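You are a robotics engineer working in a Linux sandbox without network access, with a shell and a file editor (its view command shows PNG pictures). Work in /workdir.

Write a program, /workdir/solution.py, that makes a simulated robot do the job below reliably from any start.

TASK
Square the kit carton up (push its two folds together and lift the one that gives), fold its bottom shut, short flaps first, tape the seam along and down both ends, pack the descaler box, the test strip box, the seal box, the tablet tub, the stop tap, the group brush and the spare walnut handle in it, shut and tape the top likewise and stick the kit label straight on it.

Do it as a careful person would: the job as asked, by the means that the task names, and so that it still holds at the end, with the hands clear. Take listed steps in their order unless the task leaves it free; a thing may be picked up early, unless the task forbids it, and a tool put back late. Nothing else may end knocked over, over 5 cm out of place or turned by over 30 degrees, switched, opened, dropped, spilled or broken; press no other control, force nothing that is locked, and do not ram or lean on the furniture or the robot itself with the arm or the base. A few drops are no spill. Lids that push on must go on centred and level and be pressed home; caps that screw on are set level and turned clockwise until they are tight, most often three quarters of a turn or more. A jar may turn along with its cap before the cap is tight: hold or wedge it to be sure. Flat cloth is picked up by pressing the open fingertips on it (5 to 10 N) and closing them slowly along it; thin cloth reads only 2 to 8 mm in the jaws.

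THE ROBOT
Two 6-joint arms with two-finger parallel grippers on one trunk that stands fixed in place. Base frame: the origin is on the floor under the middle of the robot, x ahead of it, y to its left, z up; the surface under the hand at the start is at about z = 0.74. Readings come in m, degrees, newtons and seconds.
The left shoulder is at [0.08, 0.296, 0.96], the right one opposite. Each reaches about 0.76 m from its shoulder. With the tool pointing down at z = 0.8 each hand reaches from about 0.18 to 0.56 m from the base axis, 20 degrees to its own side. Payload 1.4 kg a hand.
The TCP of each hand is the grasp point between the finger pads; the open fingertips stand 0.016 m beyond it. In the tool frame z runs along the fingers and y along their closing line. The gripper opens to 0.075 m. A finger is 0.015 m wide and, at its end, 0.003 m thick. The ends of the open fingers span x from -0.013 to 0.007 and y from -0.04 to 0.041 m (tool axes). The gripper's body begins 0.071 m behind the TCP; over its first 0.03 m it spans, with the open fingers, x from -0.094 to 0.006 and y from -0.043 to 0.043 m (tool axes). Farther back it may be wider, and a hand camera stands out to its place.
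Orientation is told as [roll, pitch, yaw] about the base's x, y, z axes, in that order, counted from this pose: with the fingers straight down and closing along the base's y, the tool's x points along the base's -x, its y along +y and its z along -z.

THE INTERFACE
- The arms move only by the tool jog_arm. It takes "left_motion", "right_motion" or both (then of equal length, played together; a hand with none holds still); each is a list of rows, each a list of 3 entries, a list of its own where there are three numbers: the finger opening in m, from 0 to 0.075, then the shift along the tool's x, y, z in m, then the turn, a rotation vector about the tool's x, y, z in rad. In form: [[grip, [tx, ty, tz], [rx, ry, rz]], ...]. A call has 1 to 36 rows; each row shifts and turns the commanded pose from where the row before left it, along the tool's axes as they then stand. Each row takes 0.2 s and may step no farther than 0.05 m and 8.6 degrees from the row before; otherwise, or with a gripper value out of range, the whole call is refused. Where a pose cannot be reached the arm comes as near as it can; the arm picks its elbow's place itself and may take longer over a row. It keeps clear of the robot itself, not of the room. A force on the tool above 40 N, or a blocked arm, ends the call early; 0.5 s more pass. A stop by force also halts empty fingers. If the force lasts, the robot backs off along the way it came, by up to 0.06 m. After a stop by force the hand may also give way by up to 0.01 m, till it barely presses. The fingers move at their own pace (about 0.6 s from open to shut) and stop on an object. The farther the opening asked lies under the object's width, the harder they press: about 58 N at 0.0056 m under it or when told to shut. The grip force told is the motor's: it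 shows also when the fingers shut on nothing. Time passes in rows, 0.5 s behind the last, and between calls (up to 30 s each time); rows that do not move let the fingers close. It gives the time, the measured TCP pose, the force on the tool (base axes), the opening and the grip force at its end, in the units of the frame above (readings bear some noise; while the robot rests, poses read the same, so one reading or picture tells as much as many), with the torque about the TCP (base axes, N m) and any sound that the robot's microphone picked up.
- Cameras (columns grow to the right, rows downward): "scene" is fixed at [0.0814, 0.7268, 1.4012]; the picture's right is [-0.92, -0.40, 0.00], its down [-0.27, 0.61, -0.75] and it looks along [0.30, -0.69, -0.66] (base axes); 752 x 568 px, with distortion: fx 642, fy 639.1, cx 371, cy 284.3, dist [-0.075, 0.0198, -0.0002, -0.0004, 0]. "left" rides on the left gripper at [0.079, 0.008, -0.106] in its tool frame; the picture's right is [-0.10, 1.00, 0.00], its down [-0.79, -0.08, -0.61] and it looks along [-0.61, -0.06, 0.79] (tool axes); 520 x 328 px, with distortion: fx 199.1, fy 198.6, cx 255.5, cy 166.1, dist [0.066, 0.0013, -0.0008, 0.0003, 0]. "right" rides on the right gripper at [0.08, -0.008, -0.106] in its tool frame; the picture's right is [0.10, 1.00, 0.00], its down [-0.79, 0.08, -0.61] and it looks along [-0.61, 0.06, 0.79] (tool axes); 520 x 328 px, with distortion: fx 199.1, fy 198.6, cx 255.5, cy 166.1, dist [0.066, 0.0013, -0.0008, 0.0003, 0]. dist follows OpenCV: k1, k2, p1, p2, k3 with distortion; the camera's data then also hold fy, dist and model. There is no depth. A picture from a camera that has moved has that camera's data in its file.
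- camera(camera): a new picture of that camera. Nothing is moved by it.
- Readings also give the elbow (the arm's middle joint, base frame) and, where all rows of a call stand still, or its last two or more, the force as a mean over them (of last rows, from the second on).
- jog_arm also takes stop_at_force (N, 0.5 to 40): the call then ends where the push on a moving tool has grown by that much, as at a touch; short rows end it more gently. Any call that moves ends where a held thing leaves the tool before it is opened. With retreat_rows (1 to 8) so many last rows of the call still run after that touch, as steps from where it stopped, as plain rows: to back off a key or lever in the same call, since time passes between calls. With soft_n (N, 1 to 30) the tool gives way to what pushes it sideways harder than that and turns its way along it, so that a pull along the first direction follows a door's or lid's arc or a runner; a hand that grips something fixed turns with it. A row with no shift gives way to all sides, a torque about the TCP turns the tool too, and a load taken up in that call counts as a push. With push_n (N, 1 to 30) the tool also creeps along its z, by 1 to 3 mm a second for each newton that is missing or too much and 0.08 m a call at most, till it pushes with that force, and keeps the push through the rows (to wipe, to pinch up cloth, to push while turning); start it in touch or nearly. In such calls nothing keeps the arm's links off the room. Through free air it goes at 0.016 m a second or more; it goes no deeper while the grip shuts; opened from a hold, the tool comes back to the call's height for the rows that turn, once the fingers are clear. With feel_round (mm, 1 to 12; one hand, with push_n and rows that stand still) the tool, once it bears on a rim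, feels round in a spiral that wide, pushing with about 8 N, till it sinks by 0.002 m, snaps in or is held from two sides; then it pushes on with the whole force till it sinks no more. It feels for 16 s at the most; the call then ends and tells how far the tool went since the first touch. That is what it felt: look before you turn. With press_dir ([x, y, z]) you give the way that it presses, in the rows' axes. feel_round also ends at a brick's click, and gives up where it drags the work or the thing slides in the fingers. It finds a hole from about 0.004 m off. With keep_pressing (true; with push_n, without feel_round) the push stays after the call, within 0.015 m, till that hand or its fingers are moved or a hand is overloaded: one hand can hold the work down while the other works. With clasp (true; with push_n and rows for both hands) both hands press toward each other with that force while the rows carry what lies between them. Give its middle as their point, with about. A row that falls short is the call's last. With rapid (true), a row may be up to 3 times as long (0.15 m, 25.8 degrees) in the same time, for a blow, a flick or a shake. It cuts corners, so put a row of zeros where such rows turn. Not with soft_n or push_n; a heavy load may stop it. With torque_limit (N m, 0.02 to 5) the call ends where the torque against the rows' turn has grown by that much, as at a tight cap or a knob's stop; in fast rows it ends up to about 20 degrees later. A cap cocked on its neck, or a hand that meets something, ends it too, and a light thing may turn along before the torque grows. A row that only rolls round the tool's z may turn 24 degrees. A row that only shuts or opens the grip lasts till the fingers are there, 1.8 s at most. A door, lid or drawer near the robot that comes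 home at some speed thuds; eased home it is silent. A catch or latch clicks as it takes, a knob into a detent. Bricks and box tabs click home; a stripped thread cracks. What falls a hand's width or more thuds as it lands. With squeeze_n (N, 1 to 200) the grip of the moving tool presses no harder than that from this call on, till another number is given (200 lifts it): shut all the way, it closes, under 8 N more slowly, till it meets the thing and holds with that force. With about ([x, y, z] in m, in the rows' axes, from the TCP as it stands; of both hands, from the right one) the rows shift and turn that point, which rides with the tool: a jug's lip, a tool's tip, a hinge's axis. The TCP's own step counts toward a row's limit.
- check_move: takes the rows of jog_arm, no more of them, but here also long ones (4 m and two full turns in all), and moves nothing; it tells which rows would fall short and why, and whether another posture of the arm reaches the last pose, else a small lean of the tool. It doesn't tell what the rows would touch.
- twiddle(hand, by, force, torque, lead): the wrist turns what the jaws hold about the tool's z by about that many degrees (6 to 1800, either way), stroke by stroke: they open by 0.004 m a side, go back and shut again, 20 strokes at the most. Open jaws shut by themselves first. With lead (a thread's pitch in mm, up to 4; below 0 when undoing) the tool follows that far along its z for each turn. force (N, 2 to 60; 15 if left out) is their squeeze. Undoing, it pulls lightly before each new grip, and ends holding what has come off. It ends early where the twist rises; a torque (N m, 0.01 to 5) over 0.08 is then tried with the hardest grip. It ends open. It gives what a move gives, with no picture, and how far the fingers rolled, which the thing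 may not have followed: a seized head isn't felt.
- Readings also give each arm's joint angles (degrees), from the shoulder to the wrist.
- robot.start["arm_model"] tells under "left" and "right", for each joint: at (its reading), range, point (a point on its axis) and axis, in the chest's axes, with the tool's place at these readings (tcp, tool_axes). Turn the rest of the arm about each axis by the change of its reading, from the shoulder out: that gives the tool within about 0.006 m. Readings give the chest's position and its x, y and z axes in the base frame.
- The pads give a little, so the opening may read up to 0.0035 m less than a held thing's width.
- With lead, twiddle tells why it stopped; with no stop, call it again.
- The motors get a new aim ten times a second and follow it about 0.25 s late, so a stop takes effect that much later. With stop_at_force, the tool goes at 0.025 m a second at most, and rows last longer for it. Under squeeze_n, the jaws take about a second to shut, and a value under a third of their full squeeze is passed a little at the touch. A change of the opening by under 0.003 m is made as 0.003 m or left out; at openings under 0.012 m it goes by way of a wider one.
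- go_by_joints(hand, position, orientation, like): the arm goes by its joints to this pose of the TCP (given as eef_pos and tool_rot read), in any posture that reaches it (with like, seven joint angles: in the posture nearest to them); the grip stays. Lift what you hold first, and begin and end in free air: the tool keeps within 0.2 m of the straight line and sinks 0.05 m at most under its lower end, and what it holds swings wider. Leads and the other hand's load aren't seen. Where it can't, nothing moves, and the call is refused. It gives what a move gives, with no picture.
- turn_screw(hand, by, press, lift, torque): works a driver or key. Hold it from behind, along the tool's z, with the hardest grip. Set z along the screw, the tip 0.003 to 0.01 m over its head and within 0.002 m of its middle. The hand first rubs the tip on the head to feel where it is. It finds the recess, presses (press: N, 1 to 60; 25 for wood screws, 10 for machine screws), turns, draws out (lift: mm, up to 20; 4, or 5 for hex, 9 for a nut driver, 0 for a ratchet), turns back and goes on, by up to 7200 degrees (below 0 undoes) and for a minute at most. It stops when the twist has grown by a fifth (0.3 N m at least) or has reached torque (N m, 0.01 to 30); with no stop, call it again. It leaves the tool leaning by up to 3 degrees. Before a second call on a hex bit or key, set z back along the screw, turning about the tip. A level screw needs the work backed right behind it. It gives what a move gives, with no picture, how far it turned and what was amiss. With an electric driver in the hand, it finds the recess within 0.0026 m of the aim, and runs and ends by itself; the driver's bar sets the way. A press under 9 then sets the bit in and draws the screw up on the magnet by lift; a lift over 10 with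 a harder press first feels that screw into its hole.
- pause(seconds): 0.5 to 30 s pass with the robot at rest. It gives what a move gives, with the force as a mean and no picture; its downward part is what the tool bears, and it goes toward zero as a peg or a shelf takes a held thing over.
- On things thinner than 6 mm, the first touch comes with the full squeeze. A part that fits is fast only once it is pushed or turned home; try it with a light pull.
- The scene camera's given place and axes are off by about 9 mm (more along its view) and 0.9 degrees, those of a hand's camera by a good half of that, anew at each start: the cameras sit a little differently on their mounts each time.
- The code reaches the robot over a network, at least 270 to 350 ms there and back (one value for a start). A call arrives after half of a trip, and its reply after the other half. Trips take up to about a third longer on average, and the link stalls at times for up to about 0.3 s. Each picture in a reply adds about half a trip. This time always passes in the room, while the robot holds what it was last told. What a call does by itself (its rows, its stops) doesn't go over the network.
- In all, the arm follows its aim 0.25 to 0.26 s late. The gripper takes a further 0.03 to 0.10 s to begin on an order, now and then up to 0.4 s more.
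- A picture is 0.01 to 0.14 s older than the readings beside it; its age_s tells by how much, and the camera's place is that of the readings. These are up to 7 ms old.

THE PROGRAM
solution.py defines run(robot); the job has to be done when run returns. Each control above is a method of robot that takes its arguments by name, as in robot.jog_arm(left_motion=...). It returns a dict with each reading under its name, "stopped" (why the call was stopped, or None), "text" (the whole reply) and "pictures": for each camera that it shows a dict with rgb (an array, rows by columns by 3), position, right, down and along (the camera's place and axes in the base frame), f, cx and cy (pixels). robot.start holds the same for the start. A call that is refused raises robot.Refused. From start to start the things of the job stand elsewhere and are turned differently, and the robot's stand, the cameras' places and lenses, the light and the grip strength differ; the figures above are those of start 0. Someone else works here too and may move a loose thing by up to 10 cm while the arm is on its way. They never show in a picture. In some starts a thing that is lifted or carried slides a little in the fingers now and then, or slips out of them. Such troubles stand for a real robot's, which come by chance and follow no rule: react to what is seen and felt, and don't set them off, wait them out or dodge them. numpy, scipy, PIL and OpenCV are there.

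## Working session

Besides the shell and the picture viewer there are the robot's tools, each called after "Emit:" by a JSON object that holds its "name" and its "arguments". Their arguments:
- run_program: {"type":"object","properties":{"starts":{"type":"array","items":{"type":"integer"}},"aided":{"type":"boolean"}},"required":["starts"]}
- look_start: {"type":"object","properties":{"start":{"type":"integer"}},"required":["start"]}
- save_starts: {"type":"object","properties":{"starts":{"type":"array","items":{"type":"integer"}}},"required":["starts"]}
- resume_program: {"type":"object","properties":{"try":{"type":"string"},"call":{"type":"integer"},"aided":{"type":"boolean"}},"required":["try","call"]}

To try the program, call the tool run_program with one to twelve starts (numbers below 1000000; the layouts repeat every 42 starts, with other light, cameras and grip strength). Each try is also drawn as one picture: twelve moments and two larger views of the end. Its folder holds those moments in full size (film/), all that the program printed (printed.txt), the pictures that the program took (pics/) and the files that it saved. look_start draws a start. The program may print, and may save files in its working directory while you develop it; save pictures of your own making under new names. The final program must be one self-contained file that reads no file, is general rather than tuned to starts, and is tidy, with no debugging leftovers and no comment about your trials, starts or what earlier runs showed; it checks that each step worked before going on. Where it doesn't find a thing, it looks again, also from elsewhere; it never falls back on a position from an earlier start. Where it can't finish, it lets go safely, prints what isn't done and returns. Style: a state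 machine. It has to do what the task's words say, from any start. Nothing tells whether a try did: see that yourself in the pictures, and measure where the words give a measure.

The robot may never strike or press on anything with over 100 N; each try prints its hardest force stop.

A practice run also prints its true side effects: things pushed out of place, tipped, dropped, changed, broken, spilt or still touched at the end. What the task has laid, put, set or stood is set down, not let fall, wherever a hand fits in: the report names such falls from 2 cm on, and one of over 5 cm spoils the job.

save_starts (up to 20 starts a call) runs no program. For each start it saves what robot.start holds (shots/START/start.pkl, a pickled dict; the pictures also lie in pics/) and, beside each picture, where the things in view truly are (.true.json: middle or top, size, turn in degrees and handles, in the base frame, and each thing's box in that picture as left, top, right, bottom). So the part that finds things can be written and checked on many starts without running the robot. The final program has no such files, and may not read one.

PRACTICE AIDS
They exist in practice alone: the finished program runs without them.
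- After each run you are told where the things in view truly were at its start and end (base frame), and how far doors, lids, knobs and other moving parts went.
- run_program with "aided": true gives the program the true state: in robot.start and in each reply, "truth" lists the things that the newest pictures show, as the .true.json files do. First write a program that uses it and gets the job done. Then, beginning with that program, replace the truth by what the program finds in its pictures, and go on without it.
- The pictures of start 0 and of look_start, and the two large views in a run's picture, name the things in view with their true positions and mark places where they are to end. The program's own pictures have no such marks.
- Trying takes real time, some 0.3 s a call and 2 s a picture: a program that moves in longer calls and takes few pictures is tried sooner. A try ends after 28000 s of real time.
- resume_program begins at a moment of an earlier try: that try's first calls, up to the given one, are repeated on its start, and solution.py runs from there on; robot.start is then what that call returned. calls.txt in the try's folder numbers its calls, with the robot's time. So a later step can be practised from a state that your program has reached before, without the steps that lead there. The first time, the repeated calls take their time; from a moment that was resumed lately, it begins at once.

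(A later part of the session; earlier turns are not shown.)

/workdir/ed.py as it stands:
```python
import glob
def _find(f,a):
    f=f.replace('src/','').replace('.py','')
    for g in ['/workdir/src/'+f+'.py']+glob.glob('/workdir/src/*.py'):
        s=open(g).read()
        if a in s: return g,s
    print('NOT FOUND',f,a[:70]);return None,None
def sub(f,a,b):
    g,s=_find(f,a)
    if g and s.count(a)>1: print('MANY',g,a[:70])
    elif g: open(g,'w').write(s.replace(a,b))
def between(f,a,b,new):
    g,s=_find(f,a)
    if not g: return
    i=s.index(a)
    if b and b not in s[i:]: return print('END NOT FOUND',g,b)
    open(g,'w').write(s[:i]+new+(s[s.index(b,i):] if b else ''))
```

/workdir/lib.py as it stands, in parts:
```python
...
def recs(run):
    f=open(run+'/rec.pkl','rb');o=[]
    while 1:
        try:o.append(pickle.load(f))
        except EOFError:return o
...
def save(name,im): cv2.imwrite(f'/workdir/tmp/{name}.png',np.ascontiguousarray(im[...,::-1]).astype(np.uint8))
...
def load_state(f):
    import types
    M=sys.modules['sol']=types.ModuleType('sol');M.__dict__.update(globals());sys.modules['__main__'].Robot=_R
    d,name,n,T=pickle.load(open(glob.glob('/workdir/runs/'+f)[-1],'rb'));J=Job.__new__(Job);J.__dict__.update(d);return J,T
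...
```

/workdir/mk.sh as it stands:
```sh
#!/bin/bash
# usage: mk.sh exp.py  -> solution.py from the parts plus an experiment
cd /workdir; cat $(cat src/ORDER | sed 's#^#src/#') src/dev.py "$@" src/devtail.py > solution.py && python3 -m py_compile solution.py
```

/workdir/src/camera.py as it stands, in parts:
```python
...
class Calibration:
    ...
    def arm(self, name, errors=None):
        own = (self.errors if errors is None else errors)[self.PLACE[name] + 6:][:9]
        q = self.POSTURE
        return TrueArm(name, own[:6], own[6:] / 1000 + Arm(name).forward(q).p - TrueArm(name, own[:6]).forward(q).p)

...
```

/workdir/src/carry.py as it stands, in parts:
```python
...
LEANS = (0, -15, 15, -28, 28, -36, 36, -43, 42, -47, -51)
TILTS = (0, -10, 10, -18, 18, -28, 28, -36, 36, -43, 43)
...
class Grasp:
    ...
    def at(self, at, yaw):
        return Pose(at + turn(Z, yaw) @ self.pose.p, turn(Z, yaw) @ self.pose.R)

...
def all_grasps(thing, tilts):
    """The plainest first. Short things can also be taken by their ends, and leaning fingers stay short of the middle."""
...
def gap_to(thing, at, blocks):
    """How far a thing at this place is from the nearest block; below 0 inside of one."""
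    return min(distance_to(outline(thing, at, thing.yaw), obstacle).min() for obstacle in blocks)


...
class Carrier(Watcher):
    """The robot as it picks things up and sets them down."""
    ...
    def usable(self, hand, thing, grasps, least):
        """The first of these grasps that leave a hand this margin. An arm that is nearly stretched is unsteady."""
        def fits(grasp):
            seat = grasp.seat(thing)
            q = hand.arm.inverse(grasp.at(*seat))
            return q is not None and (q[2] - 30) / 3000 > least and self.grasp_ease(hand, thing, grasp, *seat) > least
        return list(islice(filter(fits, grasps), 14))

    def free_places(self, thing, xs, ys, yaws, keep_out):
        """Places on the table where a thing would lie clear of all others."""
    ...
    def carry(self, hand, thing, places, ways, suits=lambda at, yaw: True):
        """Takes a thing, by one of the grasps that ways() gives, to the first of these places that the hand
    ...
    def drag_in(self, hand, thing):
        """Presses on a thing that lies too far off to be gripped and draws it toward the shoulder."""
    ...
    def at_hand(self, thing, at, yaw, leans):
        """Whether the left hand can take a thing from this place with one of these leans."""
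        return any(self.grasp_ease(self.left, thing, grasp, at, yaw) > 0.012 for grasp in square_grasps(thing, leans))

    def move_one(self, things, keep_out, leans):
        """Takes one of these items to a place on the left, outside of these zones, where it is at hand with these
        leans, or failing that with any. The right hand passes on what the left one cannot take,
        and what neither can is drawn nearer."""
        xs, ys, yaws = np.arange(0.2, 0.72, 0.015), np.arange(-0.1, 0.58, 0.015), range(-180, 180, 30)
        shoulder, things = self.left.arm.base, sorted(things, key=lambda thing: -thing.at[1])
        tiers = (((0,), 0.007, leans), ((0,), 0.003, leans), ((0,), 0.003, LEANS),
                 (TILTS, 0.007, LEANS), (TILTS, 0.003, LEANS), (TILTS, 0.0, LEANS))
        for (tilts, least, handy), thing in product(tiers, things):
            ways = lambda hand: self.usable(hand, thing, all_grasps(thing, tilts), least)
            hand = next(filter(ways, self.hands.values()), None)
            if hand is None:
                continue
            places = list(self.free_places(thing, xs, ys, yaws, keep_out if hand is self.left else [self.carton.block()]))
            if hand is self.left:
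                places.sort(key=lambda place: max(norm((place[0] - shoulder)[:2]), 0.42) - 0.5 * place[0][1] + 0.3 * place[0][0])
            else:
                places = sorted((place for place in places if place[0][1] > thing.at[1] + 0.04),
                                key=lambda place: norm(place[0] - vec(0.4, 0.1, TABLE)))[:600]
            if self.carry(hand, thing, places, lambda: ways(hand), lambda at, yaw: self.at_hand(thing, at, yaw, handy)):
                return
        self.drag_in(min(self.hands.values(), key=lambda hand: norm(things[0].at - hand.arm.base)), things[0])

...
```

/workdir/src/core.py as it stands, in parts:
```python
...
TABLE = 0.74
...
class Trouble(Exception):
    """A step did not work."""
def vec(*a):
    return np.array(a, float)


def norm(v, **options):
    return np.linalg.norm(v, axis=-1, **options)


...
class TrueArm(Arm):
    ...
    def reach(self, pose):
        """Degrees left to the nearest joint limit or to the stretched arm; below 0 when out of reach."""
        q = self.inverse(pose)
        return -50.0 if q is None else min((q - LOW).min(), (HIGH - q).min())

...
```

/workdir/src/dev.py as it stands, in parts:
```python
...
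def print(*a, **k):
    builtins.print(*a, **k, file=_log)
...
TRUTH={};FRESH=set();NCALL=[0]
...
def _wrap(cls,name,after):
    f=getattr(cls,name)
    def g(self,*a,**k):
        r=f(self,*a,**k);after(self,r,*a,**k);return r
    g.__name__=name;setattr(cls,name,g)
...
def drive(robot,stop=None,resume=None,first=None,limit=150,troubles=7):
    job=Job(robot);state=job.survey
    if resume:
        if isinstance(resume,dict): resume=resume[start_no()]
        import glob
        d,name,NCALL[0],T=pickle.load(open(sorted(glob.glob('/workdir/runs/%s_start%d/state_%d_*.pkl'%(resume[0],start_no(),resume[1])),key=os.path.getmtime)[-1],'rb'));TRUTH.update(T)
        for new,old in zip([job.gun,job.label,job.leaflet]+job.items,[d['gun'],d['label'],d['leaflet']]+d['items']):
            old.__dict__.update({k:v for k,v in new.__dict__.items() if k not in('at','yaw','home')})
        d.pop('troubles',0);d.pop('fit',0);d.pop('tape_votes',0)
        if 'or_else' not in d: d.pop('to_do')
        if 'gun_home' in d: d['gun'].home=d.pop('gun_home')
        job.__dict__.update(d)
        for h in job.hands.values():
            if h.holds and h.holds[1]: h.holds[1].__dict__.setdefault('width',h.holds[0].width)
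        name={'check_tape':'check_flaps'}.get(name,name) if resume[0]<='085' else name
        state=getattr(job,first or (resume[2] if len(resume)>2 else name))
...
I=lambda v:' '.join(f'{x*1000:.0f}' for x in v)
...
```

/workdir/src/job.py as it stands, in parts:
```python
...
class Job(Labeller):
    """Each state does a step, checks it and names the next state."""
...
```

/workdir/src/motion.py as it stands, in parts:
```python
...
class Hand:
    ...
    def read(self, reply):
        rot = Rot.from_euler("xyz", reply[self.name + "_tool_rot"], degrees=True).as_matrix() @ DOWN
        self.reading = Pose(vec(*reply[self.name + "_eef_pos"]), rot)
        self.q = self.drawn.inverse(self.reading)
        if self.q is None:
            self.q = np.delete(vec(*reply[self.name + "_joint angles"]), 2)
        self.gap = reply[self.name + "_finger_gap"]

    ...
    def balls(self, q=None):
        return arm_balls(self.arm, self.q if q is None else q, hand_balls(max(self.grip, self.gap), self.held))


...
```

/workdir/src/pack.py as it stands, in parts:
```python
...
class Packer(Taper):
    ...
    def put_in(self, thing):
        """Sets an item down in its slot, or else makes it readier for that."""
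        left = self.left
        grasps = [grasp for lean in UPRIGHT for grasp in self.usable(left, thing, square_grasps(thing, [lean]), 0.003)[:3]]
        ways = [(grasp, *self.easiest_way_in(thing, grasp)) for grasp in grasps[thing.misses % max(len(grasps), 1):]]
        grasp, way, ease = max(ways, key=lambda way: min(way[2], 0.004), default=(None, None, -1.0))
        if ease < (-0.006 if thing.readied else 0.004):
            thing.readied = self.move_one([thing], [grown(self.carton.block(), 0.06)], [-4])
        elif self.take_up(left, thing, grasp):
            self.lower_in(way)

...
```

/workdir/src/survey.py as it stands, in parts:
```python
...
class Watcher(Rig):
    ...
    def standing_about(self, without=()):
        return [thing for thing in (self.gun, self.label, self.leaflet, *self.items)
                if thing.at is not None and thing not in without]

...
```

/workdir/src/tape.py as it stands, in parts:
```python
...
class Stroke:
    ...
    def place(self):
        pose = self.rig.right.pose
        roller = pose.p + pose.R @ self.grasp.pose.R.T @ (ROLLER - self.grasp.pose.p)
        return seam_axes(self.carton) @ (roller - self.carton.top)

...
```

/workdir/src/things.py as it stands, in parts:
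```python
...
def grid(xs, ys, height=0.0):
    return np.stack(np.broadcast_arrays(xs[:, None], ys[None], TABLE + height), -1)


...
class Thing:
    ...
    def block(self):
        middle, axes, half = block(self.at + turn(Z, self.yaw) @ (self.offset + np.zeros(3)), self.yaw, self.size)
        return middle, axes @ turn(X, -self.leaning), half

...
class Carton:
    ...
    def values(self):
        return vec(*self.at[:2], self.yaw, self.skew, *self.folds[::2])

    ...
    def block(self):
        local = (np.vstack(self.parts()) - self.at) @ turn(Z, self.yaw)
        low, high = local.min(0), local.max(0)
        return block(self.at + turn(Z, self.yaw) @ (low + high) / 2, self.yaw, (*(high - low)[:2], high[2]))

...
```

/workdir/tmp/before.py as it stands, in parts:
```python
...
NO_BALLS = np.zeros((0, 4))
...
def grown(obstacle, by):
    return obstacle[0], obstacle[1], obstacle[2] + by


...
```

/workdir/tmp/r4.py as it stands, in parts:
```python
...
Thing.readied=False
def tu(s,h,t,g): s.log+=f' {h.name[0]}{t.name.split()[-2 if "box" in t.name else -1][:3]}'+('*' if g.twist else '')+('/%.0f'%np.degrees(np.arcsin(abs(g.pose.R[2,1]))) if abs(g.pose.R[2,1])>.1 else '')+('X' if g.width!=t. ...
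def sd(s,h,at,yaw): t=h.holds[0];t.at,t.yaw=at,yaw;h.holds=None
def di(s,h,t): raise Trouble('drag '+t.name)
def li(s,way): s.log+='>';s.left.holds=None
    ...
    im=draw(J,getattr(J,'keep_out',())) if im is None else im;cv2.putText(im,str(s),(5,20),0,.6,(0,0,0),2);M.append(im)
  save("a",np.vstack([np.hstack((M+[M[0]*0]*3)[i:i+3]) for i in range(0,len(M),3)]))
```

View /workdir/tmp/a.png

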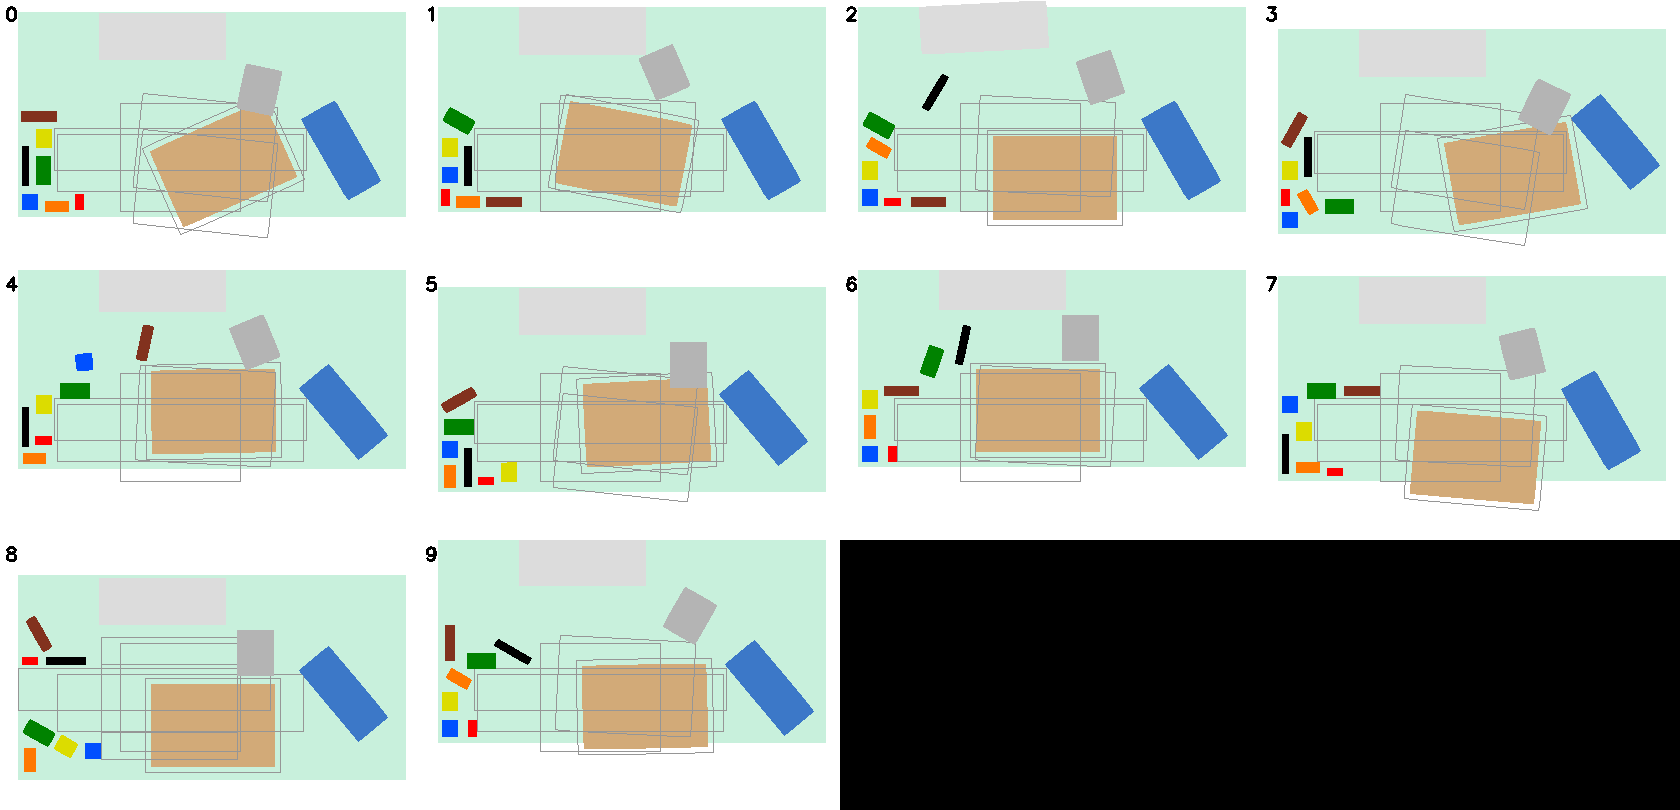

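```bash
cd /workdir && kill -- -$(cat /tmp/bash_jobs.1000/47f316897799/pid); cat /tmp/bash_jobs.1000/47f316897799/stdout; sed -i "s/h.taken_from=(t.at,t.yaw);t.at=None/h.taken_from=(t.at,t.yaw);t.home=t.home or h.taken_from;t.at=None/" tmp/r4.py; timeout 500 python3 tmp/r4.py 3 17 22 24 30 21
```

```text
3 0.18 0.44  rgun ltub ltap lstr* lsea ldes lbru lhane41 lbru |  ldes> lstr> lhan* lhan> lbru lbru> lseae42> ltub> ltap> 26s
17 0.18 0.44  rgun ltub ltap ldes lsea lbru* rhan lhan |  ldes> lstr lstr> lhan* lhan> lbru lbru> lsea> ltub> ltap> 23s
22 0.23 0.44  rgun ltap lstr ltub lbru* lsea ldes lsea rhan !! drag spare walnut handle 23s
24 0.28 0.44  rgun ltub lstr ltapX ldes rsea* lsea rhan lhan !! drag group brush 13s
30 0.18 0.45  rgun ltub ldes lbru ltap lstr rseaX lsea lhan* |  ldes> lstre46> lhan lhan> lbru> lsea lsea> ltub> ltap> 24s
21 0.28 0.59  rgun ltub ltap ldes lhan* lsea/18e40 rbru*/28e39 lbru |  ldes> lstr lstr> lhane42> lbru> lsea lsea> ltub ltub ltub ltub ltub ltub ltub ltub ltub ltub ltub ltub ltub ltub ltub ltub ltub ltub ltub ltub ltub ltub ltub !! LOOP 62s
```

View /workdir/tmp/a.png

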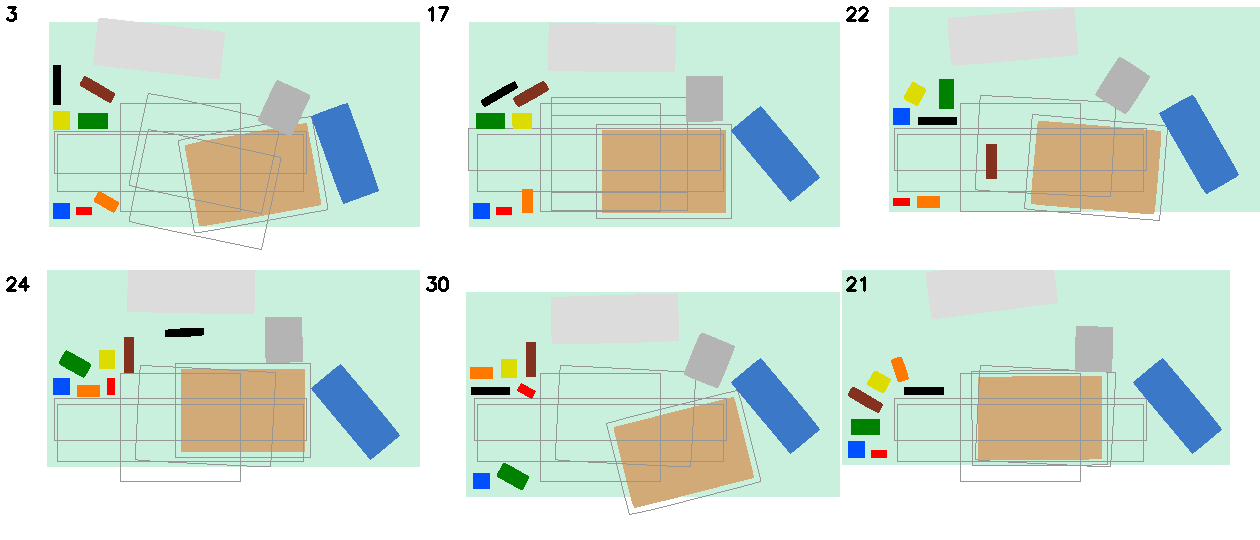

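```bash
cd /workdir && cat > tmp/env.py <<'E'
exec(open('/workdir/lib.py').read())
import re
xs,ys=np.arange(0.1,0.72,0.02),np.arange(0.14,0.56,0.02);G=grid(xs,ys)[...,:2]
H={}
for run in sorted(glob.glob('/workdir/runs/093_start*')+glob.glob('/workdir/runs/089_start*')+glob.glob('/workdir/runs/088_start*')):
    L=open(run+'/log.txt').read();S=[(int(n),s) for n,s in re.findall(r'== (\d+) \d+s (\w+)',L)]
    try: J,_=load_state(os.path.basename(run)+'/state_*_place_flat.pkl')
    except Exception: continue
    for r in recs(run):
        s=[s for n,s in S if n<r['n']][-1]
        if s in('survey','clear','pack','recover','give_up','return_gun','withdraw','take_label','stick_label','rub_label'): continue
        h=J.left;h.held=NO_BALLS;h.grip=0;h.read(r);m,rad=h.balls();m=m[0]
        bench=s in('place_flat','loosen','square','stand_up')
        if bench: m=m-J.bench.at*[1,1,0]+vec(0.44,0,0)
        d=norm(G[:,:,None]-m[:,:2]);z=np.where(d<rad,m[:,2]-np.sqrt(np.maximum(rad**2-d**2,0)),9).min(-1)-TABLE
        k='bench '+s if bench else 'rest';H[k]=np.minimum(H.get(k,9),z)
for k,z in H.items():
    print(k,'y:',' '.join('%3.0f'%(y*100) for y in ys))
    for x,row in zip(xs,z):
        if row.min()<0.07: print(' '*(len(k)-2),'%.2f'%x,' '.join('%3.0f'%(v*1000) if v<0.1 else '  .' for v in row))
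E
python3 tmp/env.py
```

```text
bench place_flat y:  14  16  18  20  22  24  26  28  30  32  34  36  38  40  42  44  46  48  50  52  54
               0.38  20  22  85   .   .   .   .   .   .   .   .   .   .   .   .   .   .   .   .   .   .
               0.40  24  41  46   .   .   .   .   .   .   .   .   .   .   .   .   .   .   .   .   .   .
               0.42  66  84  67   .   .   .   .   .   .   .   .   .   .   .   .   .   .   .   .   .   .
bench loosen y:  14  16  18  20  22  24  26  28  30  32  34  36  38  40  42  44  46  48  50  52  54
bench square y:  14  16  18  20  22  24  26  28  30  32  34  36  38  40  42  44  46  48  50  52  54
           0.38   .  84  54  53  63  82   .   .   .   .   .   .   .   .   .   .   .   .   .   .   .
           0.40   1  12  29  43  46  64   .   .   .   .   .   .   .   .   .   .   .   .   .   .   .
           0.42  -1   8  21  43  48  63  98   .   .   .   .   .   .   .   .   .   .   .   .   .   .
           0.44  -2  -0  17  38  44  52  99   .   .   .   .   .   .   .   .   .   .   .   .   .   .
           0.46   6   7  13  33  42  49  96   .   .   .   .   .   .   .   .   .   .   .   .   .   .
           0.48  28  18  20  36  43  52  94   .   .   .   .   .   .   .   .   .   .   .   .   .   .
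           0.50  34  29  33  37  44  53   .   .   .   .   .   .   .   .   .   .   .   .   .   .   .
           0.52  53  38  39  36  43  54  99   .   .   .   .   .   .   .   .   .   .   .   .   .   .
           0.54  80  54  46  44  47   .   .   .   .   .   .   .   .   .   .   .   .   .   .   .   .
bench stand_up y:  14  16  18  20  22  24  26  28  30  32  34  36  38  40  42  44  46  48  50  52  54
             0.34   .   .   .  65  64  63   .  71  70  68  80   .   .   .   .   .   .   .   .   .   .
             0.36   .   .  68  53  53  54  61  57  56  49  39  91   .   .   .   .   .   .   .   .   .
             0.38  71  66  63  56  33  31  33  51  27  23  20  28   .   .   .   .   .   .   .   .   .
             0.40  71  61  50  34  22  21  23  36  19  16  17  23   .   .   .   .   .   .   .   .   .
             0.42  69  59  50  42  25  22  27  37  21  18  23  32  73   .   .   .   .   .   .   .   .
             0.44  72  60  49  32  19  17  17  21  33  23  27  28  44   .   .   .   .   .   .   .   .
             0.46   .  76  48  34  20  19  16  17  22  15  18  21  34   .   .   .   .   .   .   .   .
             0.48   .   .  48  31  21  19  18  19  24  17  21  26  32   .   .   .   .   .   .   .   .
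             0.50   .   .   .  58  35  29  27  25  31  32  24  19  23  42   .   .   .   .   .   .   .
             0.52   .   .   .  73  62  57  57  54  43  35  26  22  25  47   .   .   .   .   .   .   .
             0.54   .   .   .   .   .   .   .  95  60  50  42  37  44   .   .   .   .   .   .   .   .
rest y:  14  16  18  20  22  24  26  28  30  32  34  36  38  40  42  44  46  48  50  52  54
   0.28  94   .   .   .  62  54  53   .  77  66  62  77   .   .   .   .   .   .   .   .   .
   0.30  98   .   .  57  50  48  48  53  52  53  50  59  76   .   .   .   .   .   .   .   .
   0.32  72  62  62  57  43  31  21  25  46  51  49  55  65   .   .   .   .   .   .   .   .
   0.34  75  64  64  39  23  18  16  19  25  49  51  58  70   .   .   .   .   .   .   .   .
   0.36  75  65  57  33  17   8   9  15  24  44  53  60  71  91   .   .   .   .   .   .   .
   0.38  71  61  51  39  24  12  13  16  31  30  31  45  62  68   .   .   .   .   .   .   .
   0.40  77  66  63  43  25  15  17  25  19  18  20  29  53  58  74   .   .   .   .   .   .
   0.42   .  75  70  68  58  29  29  30  17  16  21  27  51  59  74   .   .   .   .   .   .
   0.44   .   .   .   .  61  64  70  35  21  20  22  32  57  62  91   .   .   .   .   .   .
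   0.46   .   .   .   .   .   .   .  39  26  25  27  40  64  71   .   .   .   .   .   .   .
   0.48   .   .   .   .   .   .   .   .  43  42  54   .  84   .   .   .   .   .   .   .   .
```

```bash
cd /workdir && python3 - <<'E'
from ed import *
between('carry','    def move_one(','','''    def item_places(self, thing, ys, keep_out):
        return list(self.free_places(thing, np.arange(0.2, 0.72, 0.015), np.arange(*ys, 0.015), range(-180, 180, 30), keep_out))

    def move_one(self, things, keep_out, leans):
        """Takes one of these items to a place on the left, outside of these zones, where it is at hand with these
        leans, or failing that with any. The right hand passes on what the left one cannot take,
        and what neither can is drawn nearer. Returns False if there is no room."""
        shoulder, things = self.left.arm.base, sorted(things, key=lambda thing: -thing.at[1])
        tiers = (((0,), 0.007, leans), ((0,), 0.003, leans), ((0,), 0.003, LEANS),
                 (TILTS, 0.007, LEANS), (TILTS, 0.003, LEANS), (TILTS, 0.0, LEANS))
        too_far = list(things)
        for (tilts, least, handy), thing in product(tiers, things):
            ways = lambda hand: self.usable(hand, thing, all_grasps(thing, tilts), least)
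            hand = next(filter(ways, self.hands.values()), None)
            if hand is None:
                continue
            too_far = [other for other in too_far if other is not thing]
            if hand is self.left:
                places = sorted(self.item_places(thing, (-0.1, 0.58), keep_out), key=lambda place:
                                max(norm((place[0] - shoulder)[:2]), 0.42) - 0.5 * place[0][1] + 0.3 * place[0][0])
            else:
                places = sorted(self.item_places(thing, (max(thing.at[1] + 0.04, -0.1), 0.58), [self.carton.block()]),
                                key=lambda place: norm(place[0] - vec(0.4, 0.1, TABLE)))[:600]
            if self.carry(hand, thing, places, lambda: ways(hand), lambda at, yaw: self.at_hand(thing, at, yaw, handy)):
                return True
        if too_far:
            self.drag_in(min(self.hands.values(), key=lambda hand: norm(too_far[0].at - hand.arm.base)), too_far[0])
        return bool(too_far)

    def move_anywhere(self, thing, keep_out):
        """Takes an item to any place outside of these zones, as near to a shoulder as there is room."""
        for hand in self.hands.values():
            places = sorted(self.item_places(thing, (-0.7, 0.58), keep_out), key=lambda place: norm(place[0] - hand.arm.base))
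            if self.carry(hand, thing, places[:600], lambda: self.usable(hand, thing, all_grasps(thing, TILTS), 0.003)):
                return
        raise Trouble(f"there is no room for the {thing.name}")

    def put_aside(self, keep_out):
        """Takes away the items that lie in these zones and, while there is room, those out of the left hand's reach."""
        def handy(thing):
            return norm((thing.at - self.left.arm.base)[:2]) < 0.5 or self.at_hand(thing, thing.at, thing.yaw, LEANS)
        room = True
        for _ in range(3 * len(self.items)):
            amiss = [thing for thing in self.standing_about()
                     if thing in self.items and (gap_to(thing, thing.at, keep_out) < -0.006 or room and not handy(thing))]
            if not amiss:
                return
            if room:
                room = self.move_one(amiss, keep_out, LEANS[:4])
            else:
                self.move_anywhere(amiss[0], keep_out)
        raise Trouble("the table could not be cleared")


''')
sub('pack','''            thing.readied = self.move_one([thing], [grown(self.carton.block(), 0.06)], [-4])
''','''            thing.readied = True
            self.move_one([thing], [grown(self.carton.block(), 0.06)], [-4])
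''')
E
timeout 560 python3 tmp/r4.py 22 24 21
```

```text
22 0.23 0.44  rgun ltap lstr ltub lbru* lsea ldes lsea rhan lhan/18 |  ldes ldes> lstr> lhan* lhan> lbru> lsea lsea> ltube47> ltap> 32s
24 0.28 0.44  rgun ltub lstr ltapX ldes rsea* lsea rhan lhan !! drag group brush 12s
21 0.28 0.59  rgun ltub ltap ldes lhan* lsea/18e40 rbru*/28e39 lbru |  ldes> lstr lstr> lhane42> lbru> lsea lsea> ltub ltub> ltap> 20s
```

View /workdir/tmp/a.png

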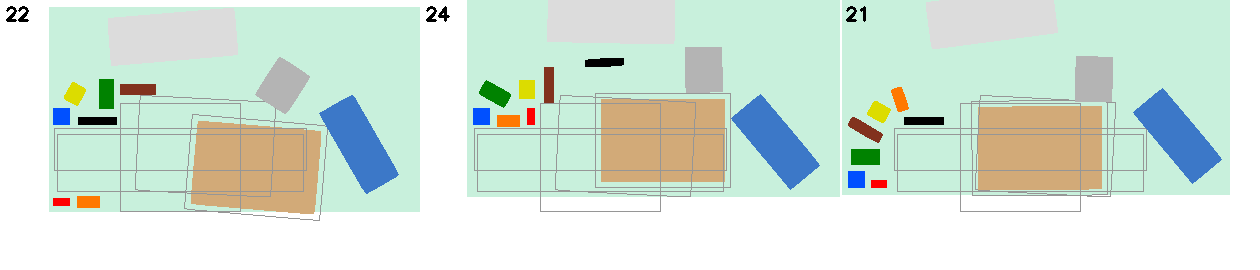

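```bash
cd /workdir && grep -E "roup brush" runs/093_start24/log.txt | head -8 | cut -c1-130; python3 - <<'E'
s=open('tmp/r4.py').read()
s=s.replace("def di(s,h,t): raise Trouble('drag '+t.name)","""_di=Carrier.drag_in
def di(s,h,t):
    s.log+=f' DRAG{h.name[0]}{t.name[-4:]}'
    for n in 'swing settle move look_for'.split(): setattr(s,n,lambda *a,**k:0)
    _di(s,h,t)
_ma=Carrier.move_anywhere
def ma(s,*a): s.log+=' ANY';_ma(s,*a)
Job.move_anywhere=ma""")
s=s.replace('save("a",','save("a" if not narrow else "n"+sys.argv[2],')
open('tmp/r4.py','w').write(s)
E
(python3 tmp/r4.py n $(seq 0 15) > tmp/n0.txt 2>&1 &) ; (python3 tmp/r4.py n $(seq 16 31) > tmp/n16.txt 2>&1 &)
python3 - <<'E'
s=open('/workdir/src/dev.py').read()
s+='''
_wrap(Packer,'shift_tub',lambda s,r,h:print(NCALL[0],'SHIFTED TUB',h.name,'tablet tub' in FRESH,I(np.array([s.carton.along,s.carton.across,Z])@(vec(*TRUTH['tablet tub']['centre'])-s.carton.at))))
_ma=Carrier.move_anywhere
def _dma(s,t,k): print(NCALL[0],'ANYWHERE',t.name);_ma(s,t,k)
Carrier.move_anywhere=_dma
'''
s=s.replace("if k not in('at','yaw','home')","if k not in('at','yaw','home','readied')")
open('/workdir/src/dev.py','w').write(s)
E
cat exp/g7.py; ls runs/093_start25/state_8* runs/093_start24/state_9* runs/093_start21/state_*pack* | head -20
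```

```text
317 spot roup brush True q0.60 v1.1 1,8,-1
317 dragged group brush [ 0.7296 -0.013   0.74  ] -88.03149606299212 1,8,-1
327 spot roup brush True q0.68 v2.0 -2,6,-1
327 dragged group brush [ 0.6217 -0.0502  0.74  ] -90.98425196850394 -2,6,-1
327 take roup brush l at[ 0.62 -0.05] el47 w13 lean-47 tilt0
331 conf roup brush True q0.75 v1.0 -4,-0,1
783 take roup brush l at[0.68 0.1 ] el58 w13 lean-47 tilt0
786 conf roup brush False q0.75 v1.0 -15,4,1
def run(robot):
    stop={55:'turn_over',61:'fold_short_flaps',42:'fold_short_flaps',54:'fold_short_flaps',56:'bend_long_flaps'}[start_no()]
    job=drive(robot,resume={55:('089',436,'take_gun'),61:('089',688),42:('089',648),54:('089',658)},stop=stop,troubles=3,limit=20)
runs/093_start21/state_1011_pack.pkl
runs/093_start21/state_1028_pack.pkl
runs/093_start21/state_1047_pack.pkl
runs/093_start21/state_1065_pack.pkl
runs/093_start21/state_1081_pack.pkl
runs/093_start21/state_1099_pack.pkl
runs/093_start21/state_1118_pack.pkl
runs/093_start21/state_1134_pack.pkl
runs/093_start21/state_1151_pack.pkl
runs/093_start21/state_1170_pack.pkl
runs/093_start21/state_1187_pack.pkl
runs/093_start21/state_691_pack.pkl
runs/093_start21/state_706_pack.pkl
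runs/093_start21/state_721_pack.pkl
runs/093_start21/state_741_pack.pkl
runs/093_start21/state_756_pack.pkl
runs/093_start21/state_770_pack.pkl
runs/093_start21/state_785_pack.pkl
runs/093_start21/state_803_pack.pkl
runs/093_start21/state_821_pack.pkl
```

```bash
cd /workdir && cat > exp/g7.py <<'E'
def run(robot):
    job=drive(robot,resume={25:('093',827)},stop='press_long_flaps',troubles=3,limit=10)
E
./mk.sh exp/g7.py
```

```text
(no output)
```

Emit:
{"name": "resume_program", "arguments": {"try": "093_start25", "call": 827, "aided": true}}

```text
start 25: the program ran to its end; ended at 1715 s after 151 calls; force stops 0; side effects: none; picture: runs/094_start25/film.png
truly, at the start (base frame, m): kit carton middle [0.415, -0.025, 0.742], turned -90.0 degrees; descaler box middle [0.413, 0.294, 0.757], turned 171.0 degrees; kit carton inside top [0.37, -0.025, 0.828], turned -90.0 degrees; test strip box middle [0.276, 0.325, 0.751], turned -24.0 degrees; seal box middle [0.512, 0.255, 0.753], turned 117.0 degrees; tablet tub middle [0.616, 0.259, 0.759], turned -90.0 degrees; stop tap middle [0.637, 0.049, 0.758], turned -82.0 degrees; group brush middle [0.602, 0.125, 0.755], turned 1.0 degrees; spare walnut handle middle [0.603, -0.094, 0.754], turned 132.0 degrees; kit label middle [0.645, -0.25, 0.815], turned -90.0 degrees; kit carton back bottom flap middle [0.321, -0.195, 0.752], turned to 0.0 degrees (shut 90.0, open 0.0); kit carton front bottom flap middle [0.321, -0.025, 0.742], turned to 0.0 degrees (shut 90.0, open 0.0); kit carton left bottom flap middle [0.325, 0.01, 0.749], turned to 0.0 degrees (shut 90.0, open 0.0); kit carton back wall middle [0.415, -0.195, 0.752], turned to 178.0 degrees (shut 90.0, open 0.0); kit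 carton right bottom flap middle [0.325, -0.23, 0.745], turned to -0.0 degrees (shut 90.0, open 0.0); kit carton left wall middle [0.415, 0.01, 0.749], turned to 2.0 degrees (shut 90.0, open 0.0)
truly, at the end (base frame, m): kit carton middle [0.506, 0.075, 0.792], turned -32.0 degrees; descaler box middle [0.434, -0.038, 0.764], turned 148.0 degrees; kit carton inside top [0.46, 0.001, 0.748], turned -32.0 degrees; tablet tub middle [0.424, -0.045, 0.801], turned -21.0 degrees; stop tap middle [0.493, 0.044, 0.816], turned -34.0 degrees; group brush middle [0.468, -0.005, 0.762], turned 147.0 degrees; kit label middle [0.645, -0.25, 0.815], turned -90.0 degrees; kit carton back top flap middle [0.424, -0.06, 0.883], turned to 21.9 degrees (shut 90.0, open 0.0); kit carton front top flap middle [0.499, 0.064, 0.884], turned to 17.1 degrees (shut 90.0, open 0.0); kit carton left top flap middle [0.394, 0.043, 0.842], turned to 86.7 degrees (shut 90.0, open 0.0); kit carton right top flap middle [0.528, -0.041, 0.841], turned to 87.8 degrees (shut 90.0, open 0.0); kit carton back wall middle [0.416, -0.073, 0.792], turned to 90.7 degrees (shut 90.0, open 0.0); kit carton left wall middle [0.357, 0.065, 0.792], turned to 89.3 degrees (shut 90.0, open 0.0); kit carton right wall middle [0.564, -0.064, 0.792], turned to 89.3 degrees (shut 90.0, open 0.0); kit carton right bottom flap middle [0.528, -0.041, 0.745], turned to 89.7 degrees (shut 90.0, open 0.0); blue tape gun middle [0.447, -0.536, 0.769], turned 30.0 degrees
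truly, parts that move: kit carton back bottom flap turns from 90 (shut) to 0 (open) degrees: 0 at the start, -1.4 to 90.1 on the way, 90 at the end; kit carton front bottom flap turns from 90 (shut) to 0 (open) degrees: 0 at the start, -1.1 to 90.3 on the way, 90 at the end; kit carton left bottom flap turns from 90 (shut) to 0 (open) degrees: 0 at the start, 0 to 153.7 on the way, 89.7 at the end; kit carton back wall turns from 90 (shut) to 0 (open) degrees: 178 at the start, 45 to 178 on the way, 90.7 at the end; kit carton right bottom flap turns from 90 (shut) to 0 (open) degrees: -0 at the start, -0.5 to 152.4 on the way, 89.7 at the end; kit carton left wall turns from 90 (shut) to 0 (open) degrees: 2 at the start, 2 to 135 on the way, 89.3 at the end; kit carton right wall turns from 90 (shut) to 0 (open) degrees: 2 at the start, 2 to 135 on the way, 89.3 at the end; kit carton right top flap turns from 90 (shut) to 0 (open) degrees: -0 at the start, -0.2 to 151 on the way, 87.8 at the end
```

```bash
cd /workdir; cut -c1-150 runs/094_start25/log.txt | grep -v '^!!'; cat tmp/n0.txt tmp/n16.txt | cut -c1-230
```

```text
== 827 1439s fold_short_flaps
839 1462s steer  y-50 t90 th=89 
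845 SEE q0.94 n3 359 -40 y-50 s90 f0/0 err [-3 -1  1] max 4 y-50 t90 th=89 
852 1492s fold_short  y-49 t90 th=89 lt=57 rt=74 
858 SEE q0.94 n3 348 -46 y-50 s90 f0/0 err [-2 -2  1] max 4 y-49 t90 th=89 lb=90 lt=57 rb=90 rt=74 
868 SHIFTED TUB left False -23 -54 61
== 868 1520s crease_short_flaps
874 SEE q0.94 n3 348 -46 y-50 s90 f0/0 err [-2 -2  1] max 4 y-49 t90 th=89 lb=90 lt=57 rb=90 rt=74 
882 1546s crease_short  y-49 t90 th=89 lb=90 lt=57 rb=90 rt=74 
== 882 1546s fold_short_flaps
889 1558s steer  y-49 t90 th=89 lb=90 lt=57 rb=90 rt=74 
895 SEE q0.84 n3 347 -46 y-50 s90 f0/0 err [-3 -2  1] max 5 y-49 t90 th=89 fb=90 lb=90 lt=57 rb=90 rt=74 
== 895 1565s fold_short_flaps
903 1584s steer  y-49 t90 th=89 fb=90 lb=90 lt=57 rb=90 rt=74 
909 SEE q0.84 n3 348 -46 y-50 s90 f0/0 err [-2 -2  1] max 4 y-49 t90 th=89 fb=90 lb=90 lt=57 rb=90 rt=74 
917 1614s fold_short  y-49 t90 th=89 fb=90 lb=90 lt=77 rb=90 rt=79 
== 917 1614s crease_short_flaps
923 SEE q0.94 n3 347 -46 y-50 s90 f0/0 err [-3 -2  1] max 5 y-49 t90 th=89 fb=90 lb=90 lt=77 rb=90 rt=79 
938 1650s crease_short  y-50 t90 th=89 fb=90 lb=90 lt=87 rb=90 rt=88 
== 938 1650s bend_long_flaps
939 1652s ANCHOR | l [ 0.243 -0.012  0.954] off[  1 -11   8] 3d g60  y-50 t90 th=89 fb=90 lb=90 lt=87 rb=90 rt=88 
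941 1657s ANCHOR | r [ 0.372 -0.157  0.957] off[-2  0 11] 1d g60  y-50 t90 th=89 fb=90 lb=90 lt=87 rb=90 rt=88 
946 SEE q0.94 n3 348 -45 y-50 s90 f2/2 err [-1 -1  1] max 3 y-50 t90 th=89 lt=87 rb=90 rt=88 
950 1670s shut | l [0.407 0.014 0.912] off[-1  0 -2] 0d g3  y-50 t90 th=89 fb=90 ft=3 lb=90 lt=87 rt=88 
957 1682s bend_long  y-57 t90 th=89 fb=90 ft=23 lt=87 rt=88 
963 SEE q0.94 n3 362 -41 y-58 s90 f4/26 err [-1 -1  1] max 3 y-57 t90 th=89 ft=23 lb=90 lt=87 rt=88 
968 1700s shut | l [ 0.289 -0.08   0.913] off[ 0 -1 -1] 1d g3  y-57 t90 th=89 bt=4 ft=23 lb=90 lt=87 rt=88 
978 1715s bend_long  y-32 t90 th=89 bt=22 ft=17 lt=87 rt=88 
== 978 1715s press_long_flaps
to do ['fold and tape the top', 'stick the label straight on', 'put the tape gun back']
0 0.18 0.44  rgun ltub lbru lstr ldes ltap lsea lhan |  ldes> lstr* lstr> lhan lhan> lbru> lsea lsea> ltub> ltap> 25s
1 0.23 0.45  rgun ltap lstr ltub lsea lbru rhan lhan ldes*e44 |  ldes ldes> lstr> lhan lhan> lbrue41> lsea> ltube44> ltap> 26s
2 0.23 0.44  rgun ltub lsea ltap lstr ldes lbru lsea rhan* lhan |  ldese41> lstr> lhan* lhan> lbrue42> lsea* lsea> ltub> ltap> 26s
3 0.18 0.44  rgun ltub ltap lstr* lsea ldes lbru lhane41 lbru |  ldes> lstr> lhan* lhan> lbru lbru> lseae42> ltub> ltap> 28s
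4 0.28 0.44  rgun lstr lbru lsea ldes rtapXe40 ltap |  ldes ldes> lstr> lhan lhan> lbru lbru> lsea> ltub ltub> ltap ltap> 24s
5 0.23 0.44  rgun lstr ltub lbru ldes ltap rhan* lhan ANY rsea/18 |  ldese46> lstr> lhan lhan> lbru> !! LOOP 338s
6 0.28 0.44  rgun ltub lstr lsea ltap rhan/36 lhan |  ldes ldes> lstr lstr> lhan* lhan> lbru lbru> lsea lsea> ltube47> ltap> 26s
7 0.18 0.44  rgun lbru lstr lsea ltub ldes* ltap lhan |  ldes ldes> lstr* lstr> lhan lhan> lbru> lsea> ltub> ltape47> 27s
8 0.13 0.44  rgun lstr* ldes lseaX ltub ltap ANY lbru ANY rhan/18 |  ldes> lstr> rhan* lhan> lbru lbru> lsea lsea> ltub ltub> ltape42> 47s
9 0.23 0.44  rgun ltub lsea lstr ltap ldes lhan lbru*e45 |  ldes ldes> lstr> lhane40> lbru* lbru> lsea> ltub> ltap> 27s
10 0.18 0.44  rgun lstr lbru ltap ldes lsea rhan lhan |  ldese45> lstr> lhan lhan> lbru> lsea> ltub> ltap> 20s
11 0.27 0.46  rgun ldes ltap lbru* lhan*e41 ANY !! there is no room for the test strip box 50s
12 0.18 0.47  rgun lstr* ldes ltap lbru ltub lsea ANY lhan/18 |  ldes> lstr lstr> lhan* lhan> lbru lbru> lsea lsea> ltub ltub> ltape43> 32s
13 0.28 0.44  rgun ldes lstr ltap* lseaXe42 lhane44 ANY !! there is no room for the tablet tub 35s
14 0.23 0.44  rgun ltub lstr lsea rhan lhan ldes*e42 lbru lsea |  ldes* ldes> lstr> lhan> lbru lbru> lseaX lsea> ltube45> ltap ltap> 28s
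15 0.23 0.44  rgun lsea ltap ldes lstr rhan* lbru*e46 ANY lhan/18 |  ldes ldes> lstr> lhan*e48 lhan> lbru lbru> lsea> ltub> ltap> 40s
16 0.15 0.44  rgun lbru* lstr lsea rhan ANY rdes/28e42 ANY rtub ANY rtapXe46 ANY rhan |  rdes ldes> lstr> rhan lhan> lbru* lbru> lsea lsea> !! LOOP 250s
17 0.18 0.44  rgun ltub ltap ldes lsea lbru* rhan lhan |  ldes> lstr lstr> lhan* lhan> lbru lbru> lsea> ltub> ltap> 25s
18 0.23 0.44  rgun lstr ltap ldes lsea ANY lhan/18e41 |  ldes ldes> lstr> lhan*e40 lhan> lbru> lsea lsea> ltub ltub> ltap> 34s
19 0.23 0.44  rgun lstr lbru lseaX ldes lhan/36 ANY rtub |  ldes ldes> lstr> lhan> lbru> lseae41> rtub ltub> ltap* ltap> 47s
20 0.18 0.47  rgun ltub lstr ldes lsea ltap* |  ldes> lstr> lhan lhan> lbru> lsea lsea> ltub> ltap> 17s
21 0.28 0.44  rgun ltub ltap ldes lhan*e46 lsea/18e40 rbru*/28e39 ANY rbru/28 |  ldes ldes> lstr lstr> lhan* lhan> rbru lbru> lsea*/18 lsea> ltub ltub> ltap> 38s
22 0.23 0.44  rgun ltap lstr ltub lbru* lsea ldes lsea rhan ANY lhan/18 |  ldes ldes> lstr> lhan* lhan> lbru> lsea lsea> ltube47> ltap> 34s
23 0.27 0.57  rgun lstr ltub lhan*e42 |  ldes ldes> lstr> lhan> lbru* lbru> lsea> ltub> ltap* ltap> 17s
24 0.28 0.44  rgun ltub lstr ltapX ldes rsea* lsea rhan lhan DRAGrrush lbru*e39 |  ldes* ldes> lstr> lhan lhan> lbru* lbru> lsea lsea> ltub> ltape45> 27s
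25 0.23 0.44  rgun lstr ldes lsea lbru lsea ltap* lhan |  ldes> lstr> lhan lhan> lbru lbru> lsea lsea> ltub> ltap> 27s
26 0.18 0.44  rgun lstr ltap ldes lsea lbru ltub |  ldes> lstr> rhan*/18 lhan> lbru* lbru> lsea> ltub ltub> ltap> 32s
27 0.18 0.44  rgun lsea ltap* lbru* lstr ldes ltub lstr* rhan* lhan |  ldese42> lstre48> lhan lhan> lbru> lsea> ltub ltub> ltap> 27s
28 0.18 0.44  rgun ltub lstr ldes ltap lseaX ANY lhan/28e43 |  ldes> lstr> lhan* lhan> lbru lbru> lsea lsea> ltub> ltap> 29s
29 0.18 0.49  rgun lsea ldes ltapX lhan |  ldes> lstr> lhan> lbru lbru> lsea> ltub> ltap ltap> 21s
30 0.18 0.44  rgun ltub ldes lbru ltap lstr rseaX lsea lhan* |  ldes> lstre42> lhan lhan> lbru> lsea lsea> ltub> ltap ltap> 27s
31 0.23 0.46  rgun ltub lstr lsea ldes ltapX rhane49 lhan |  ldes ldes> lstr> lhan> lbrue49> lsea> ltub> ltap ltap> 24s
```

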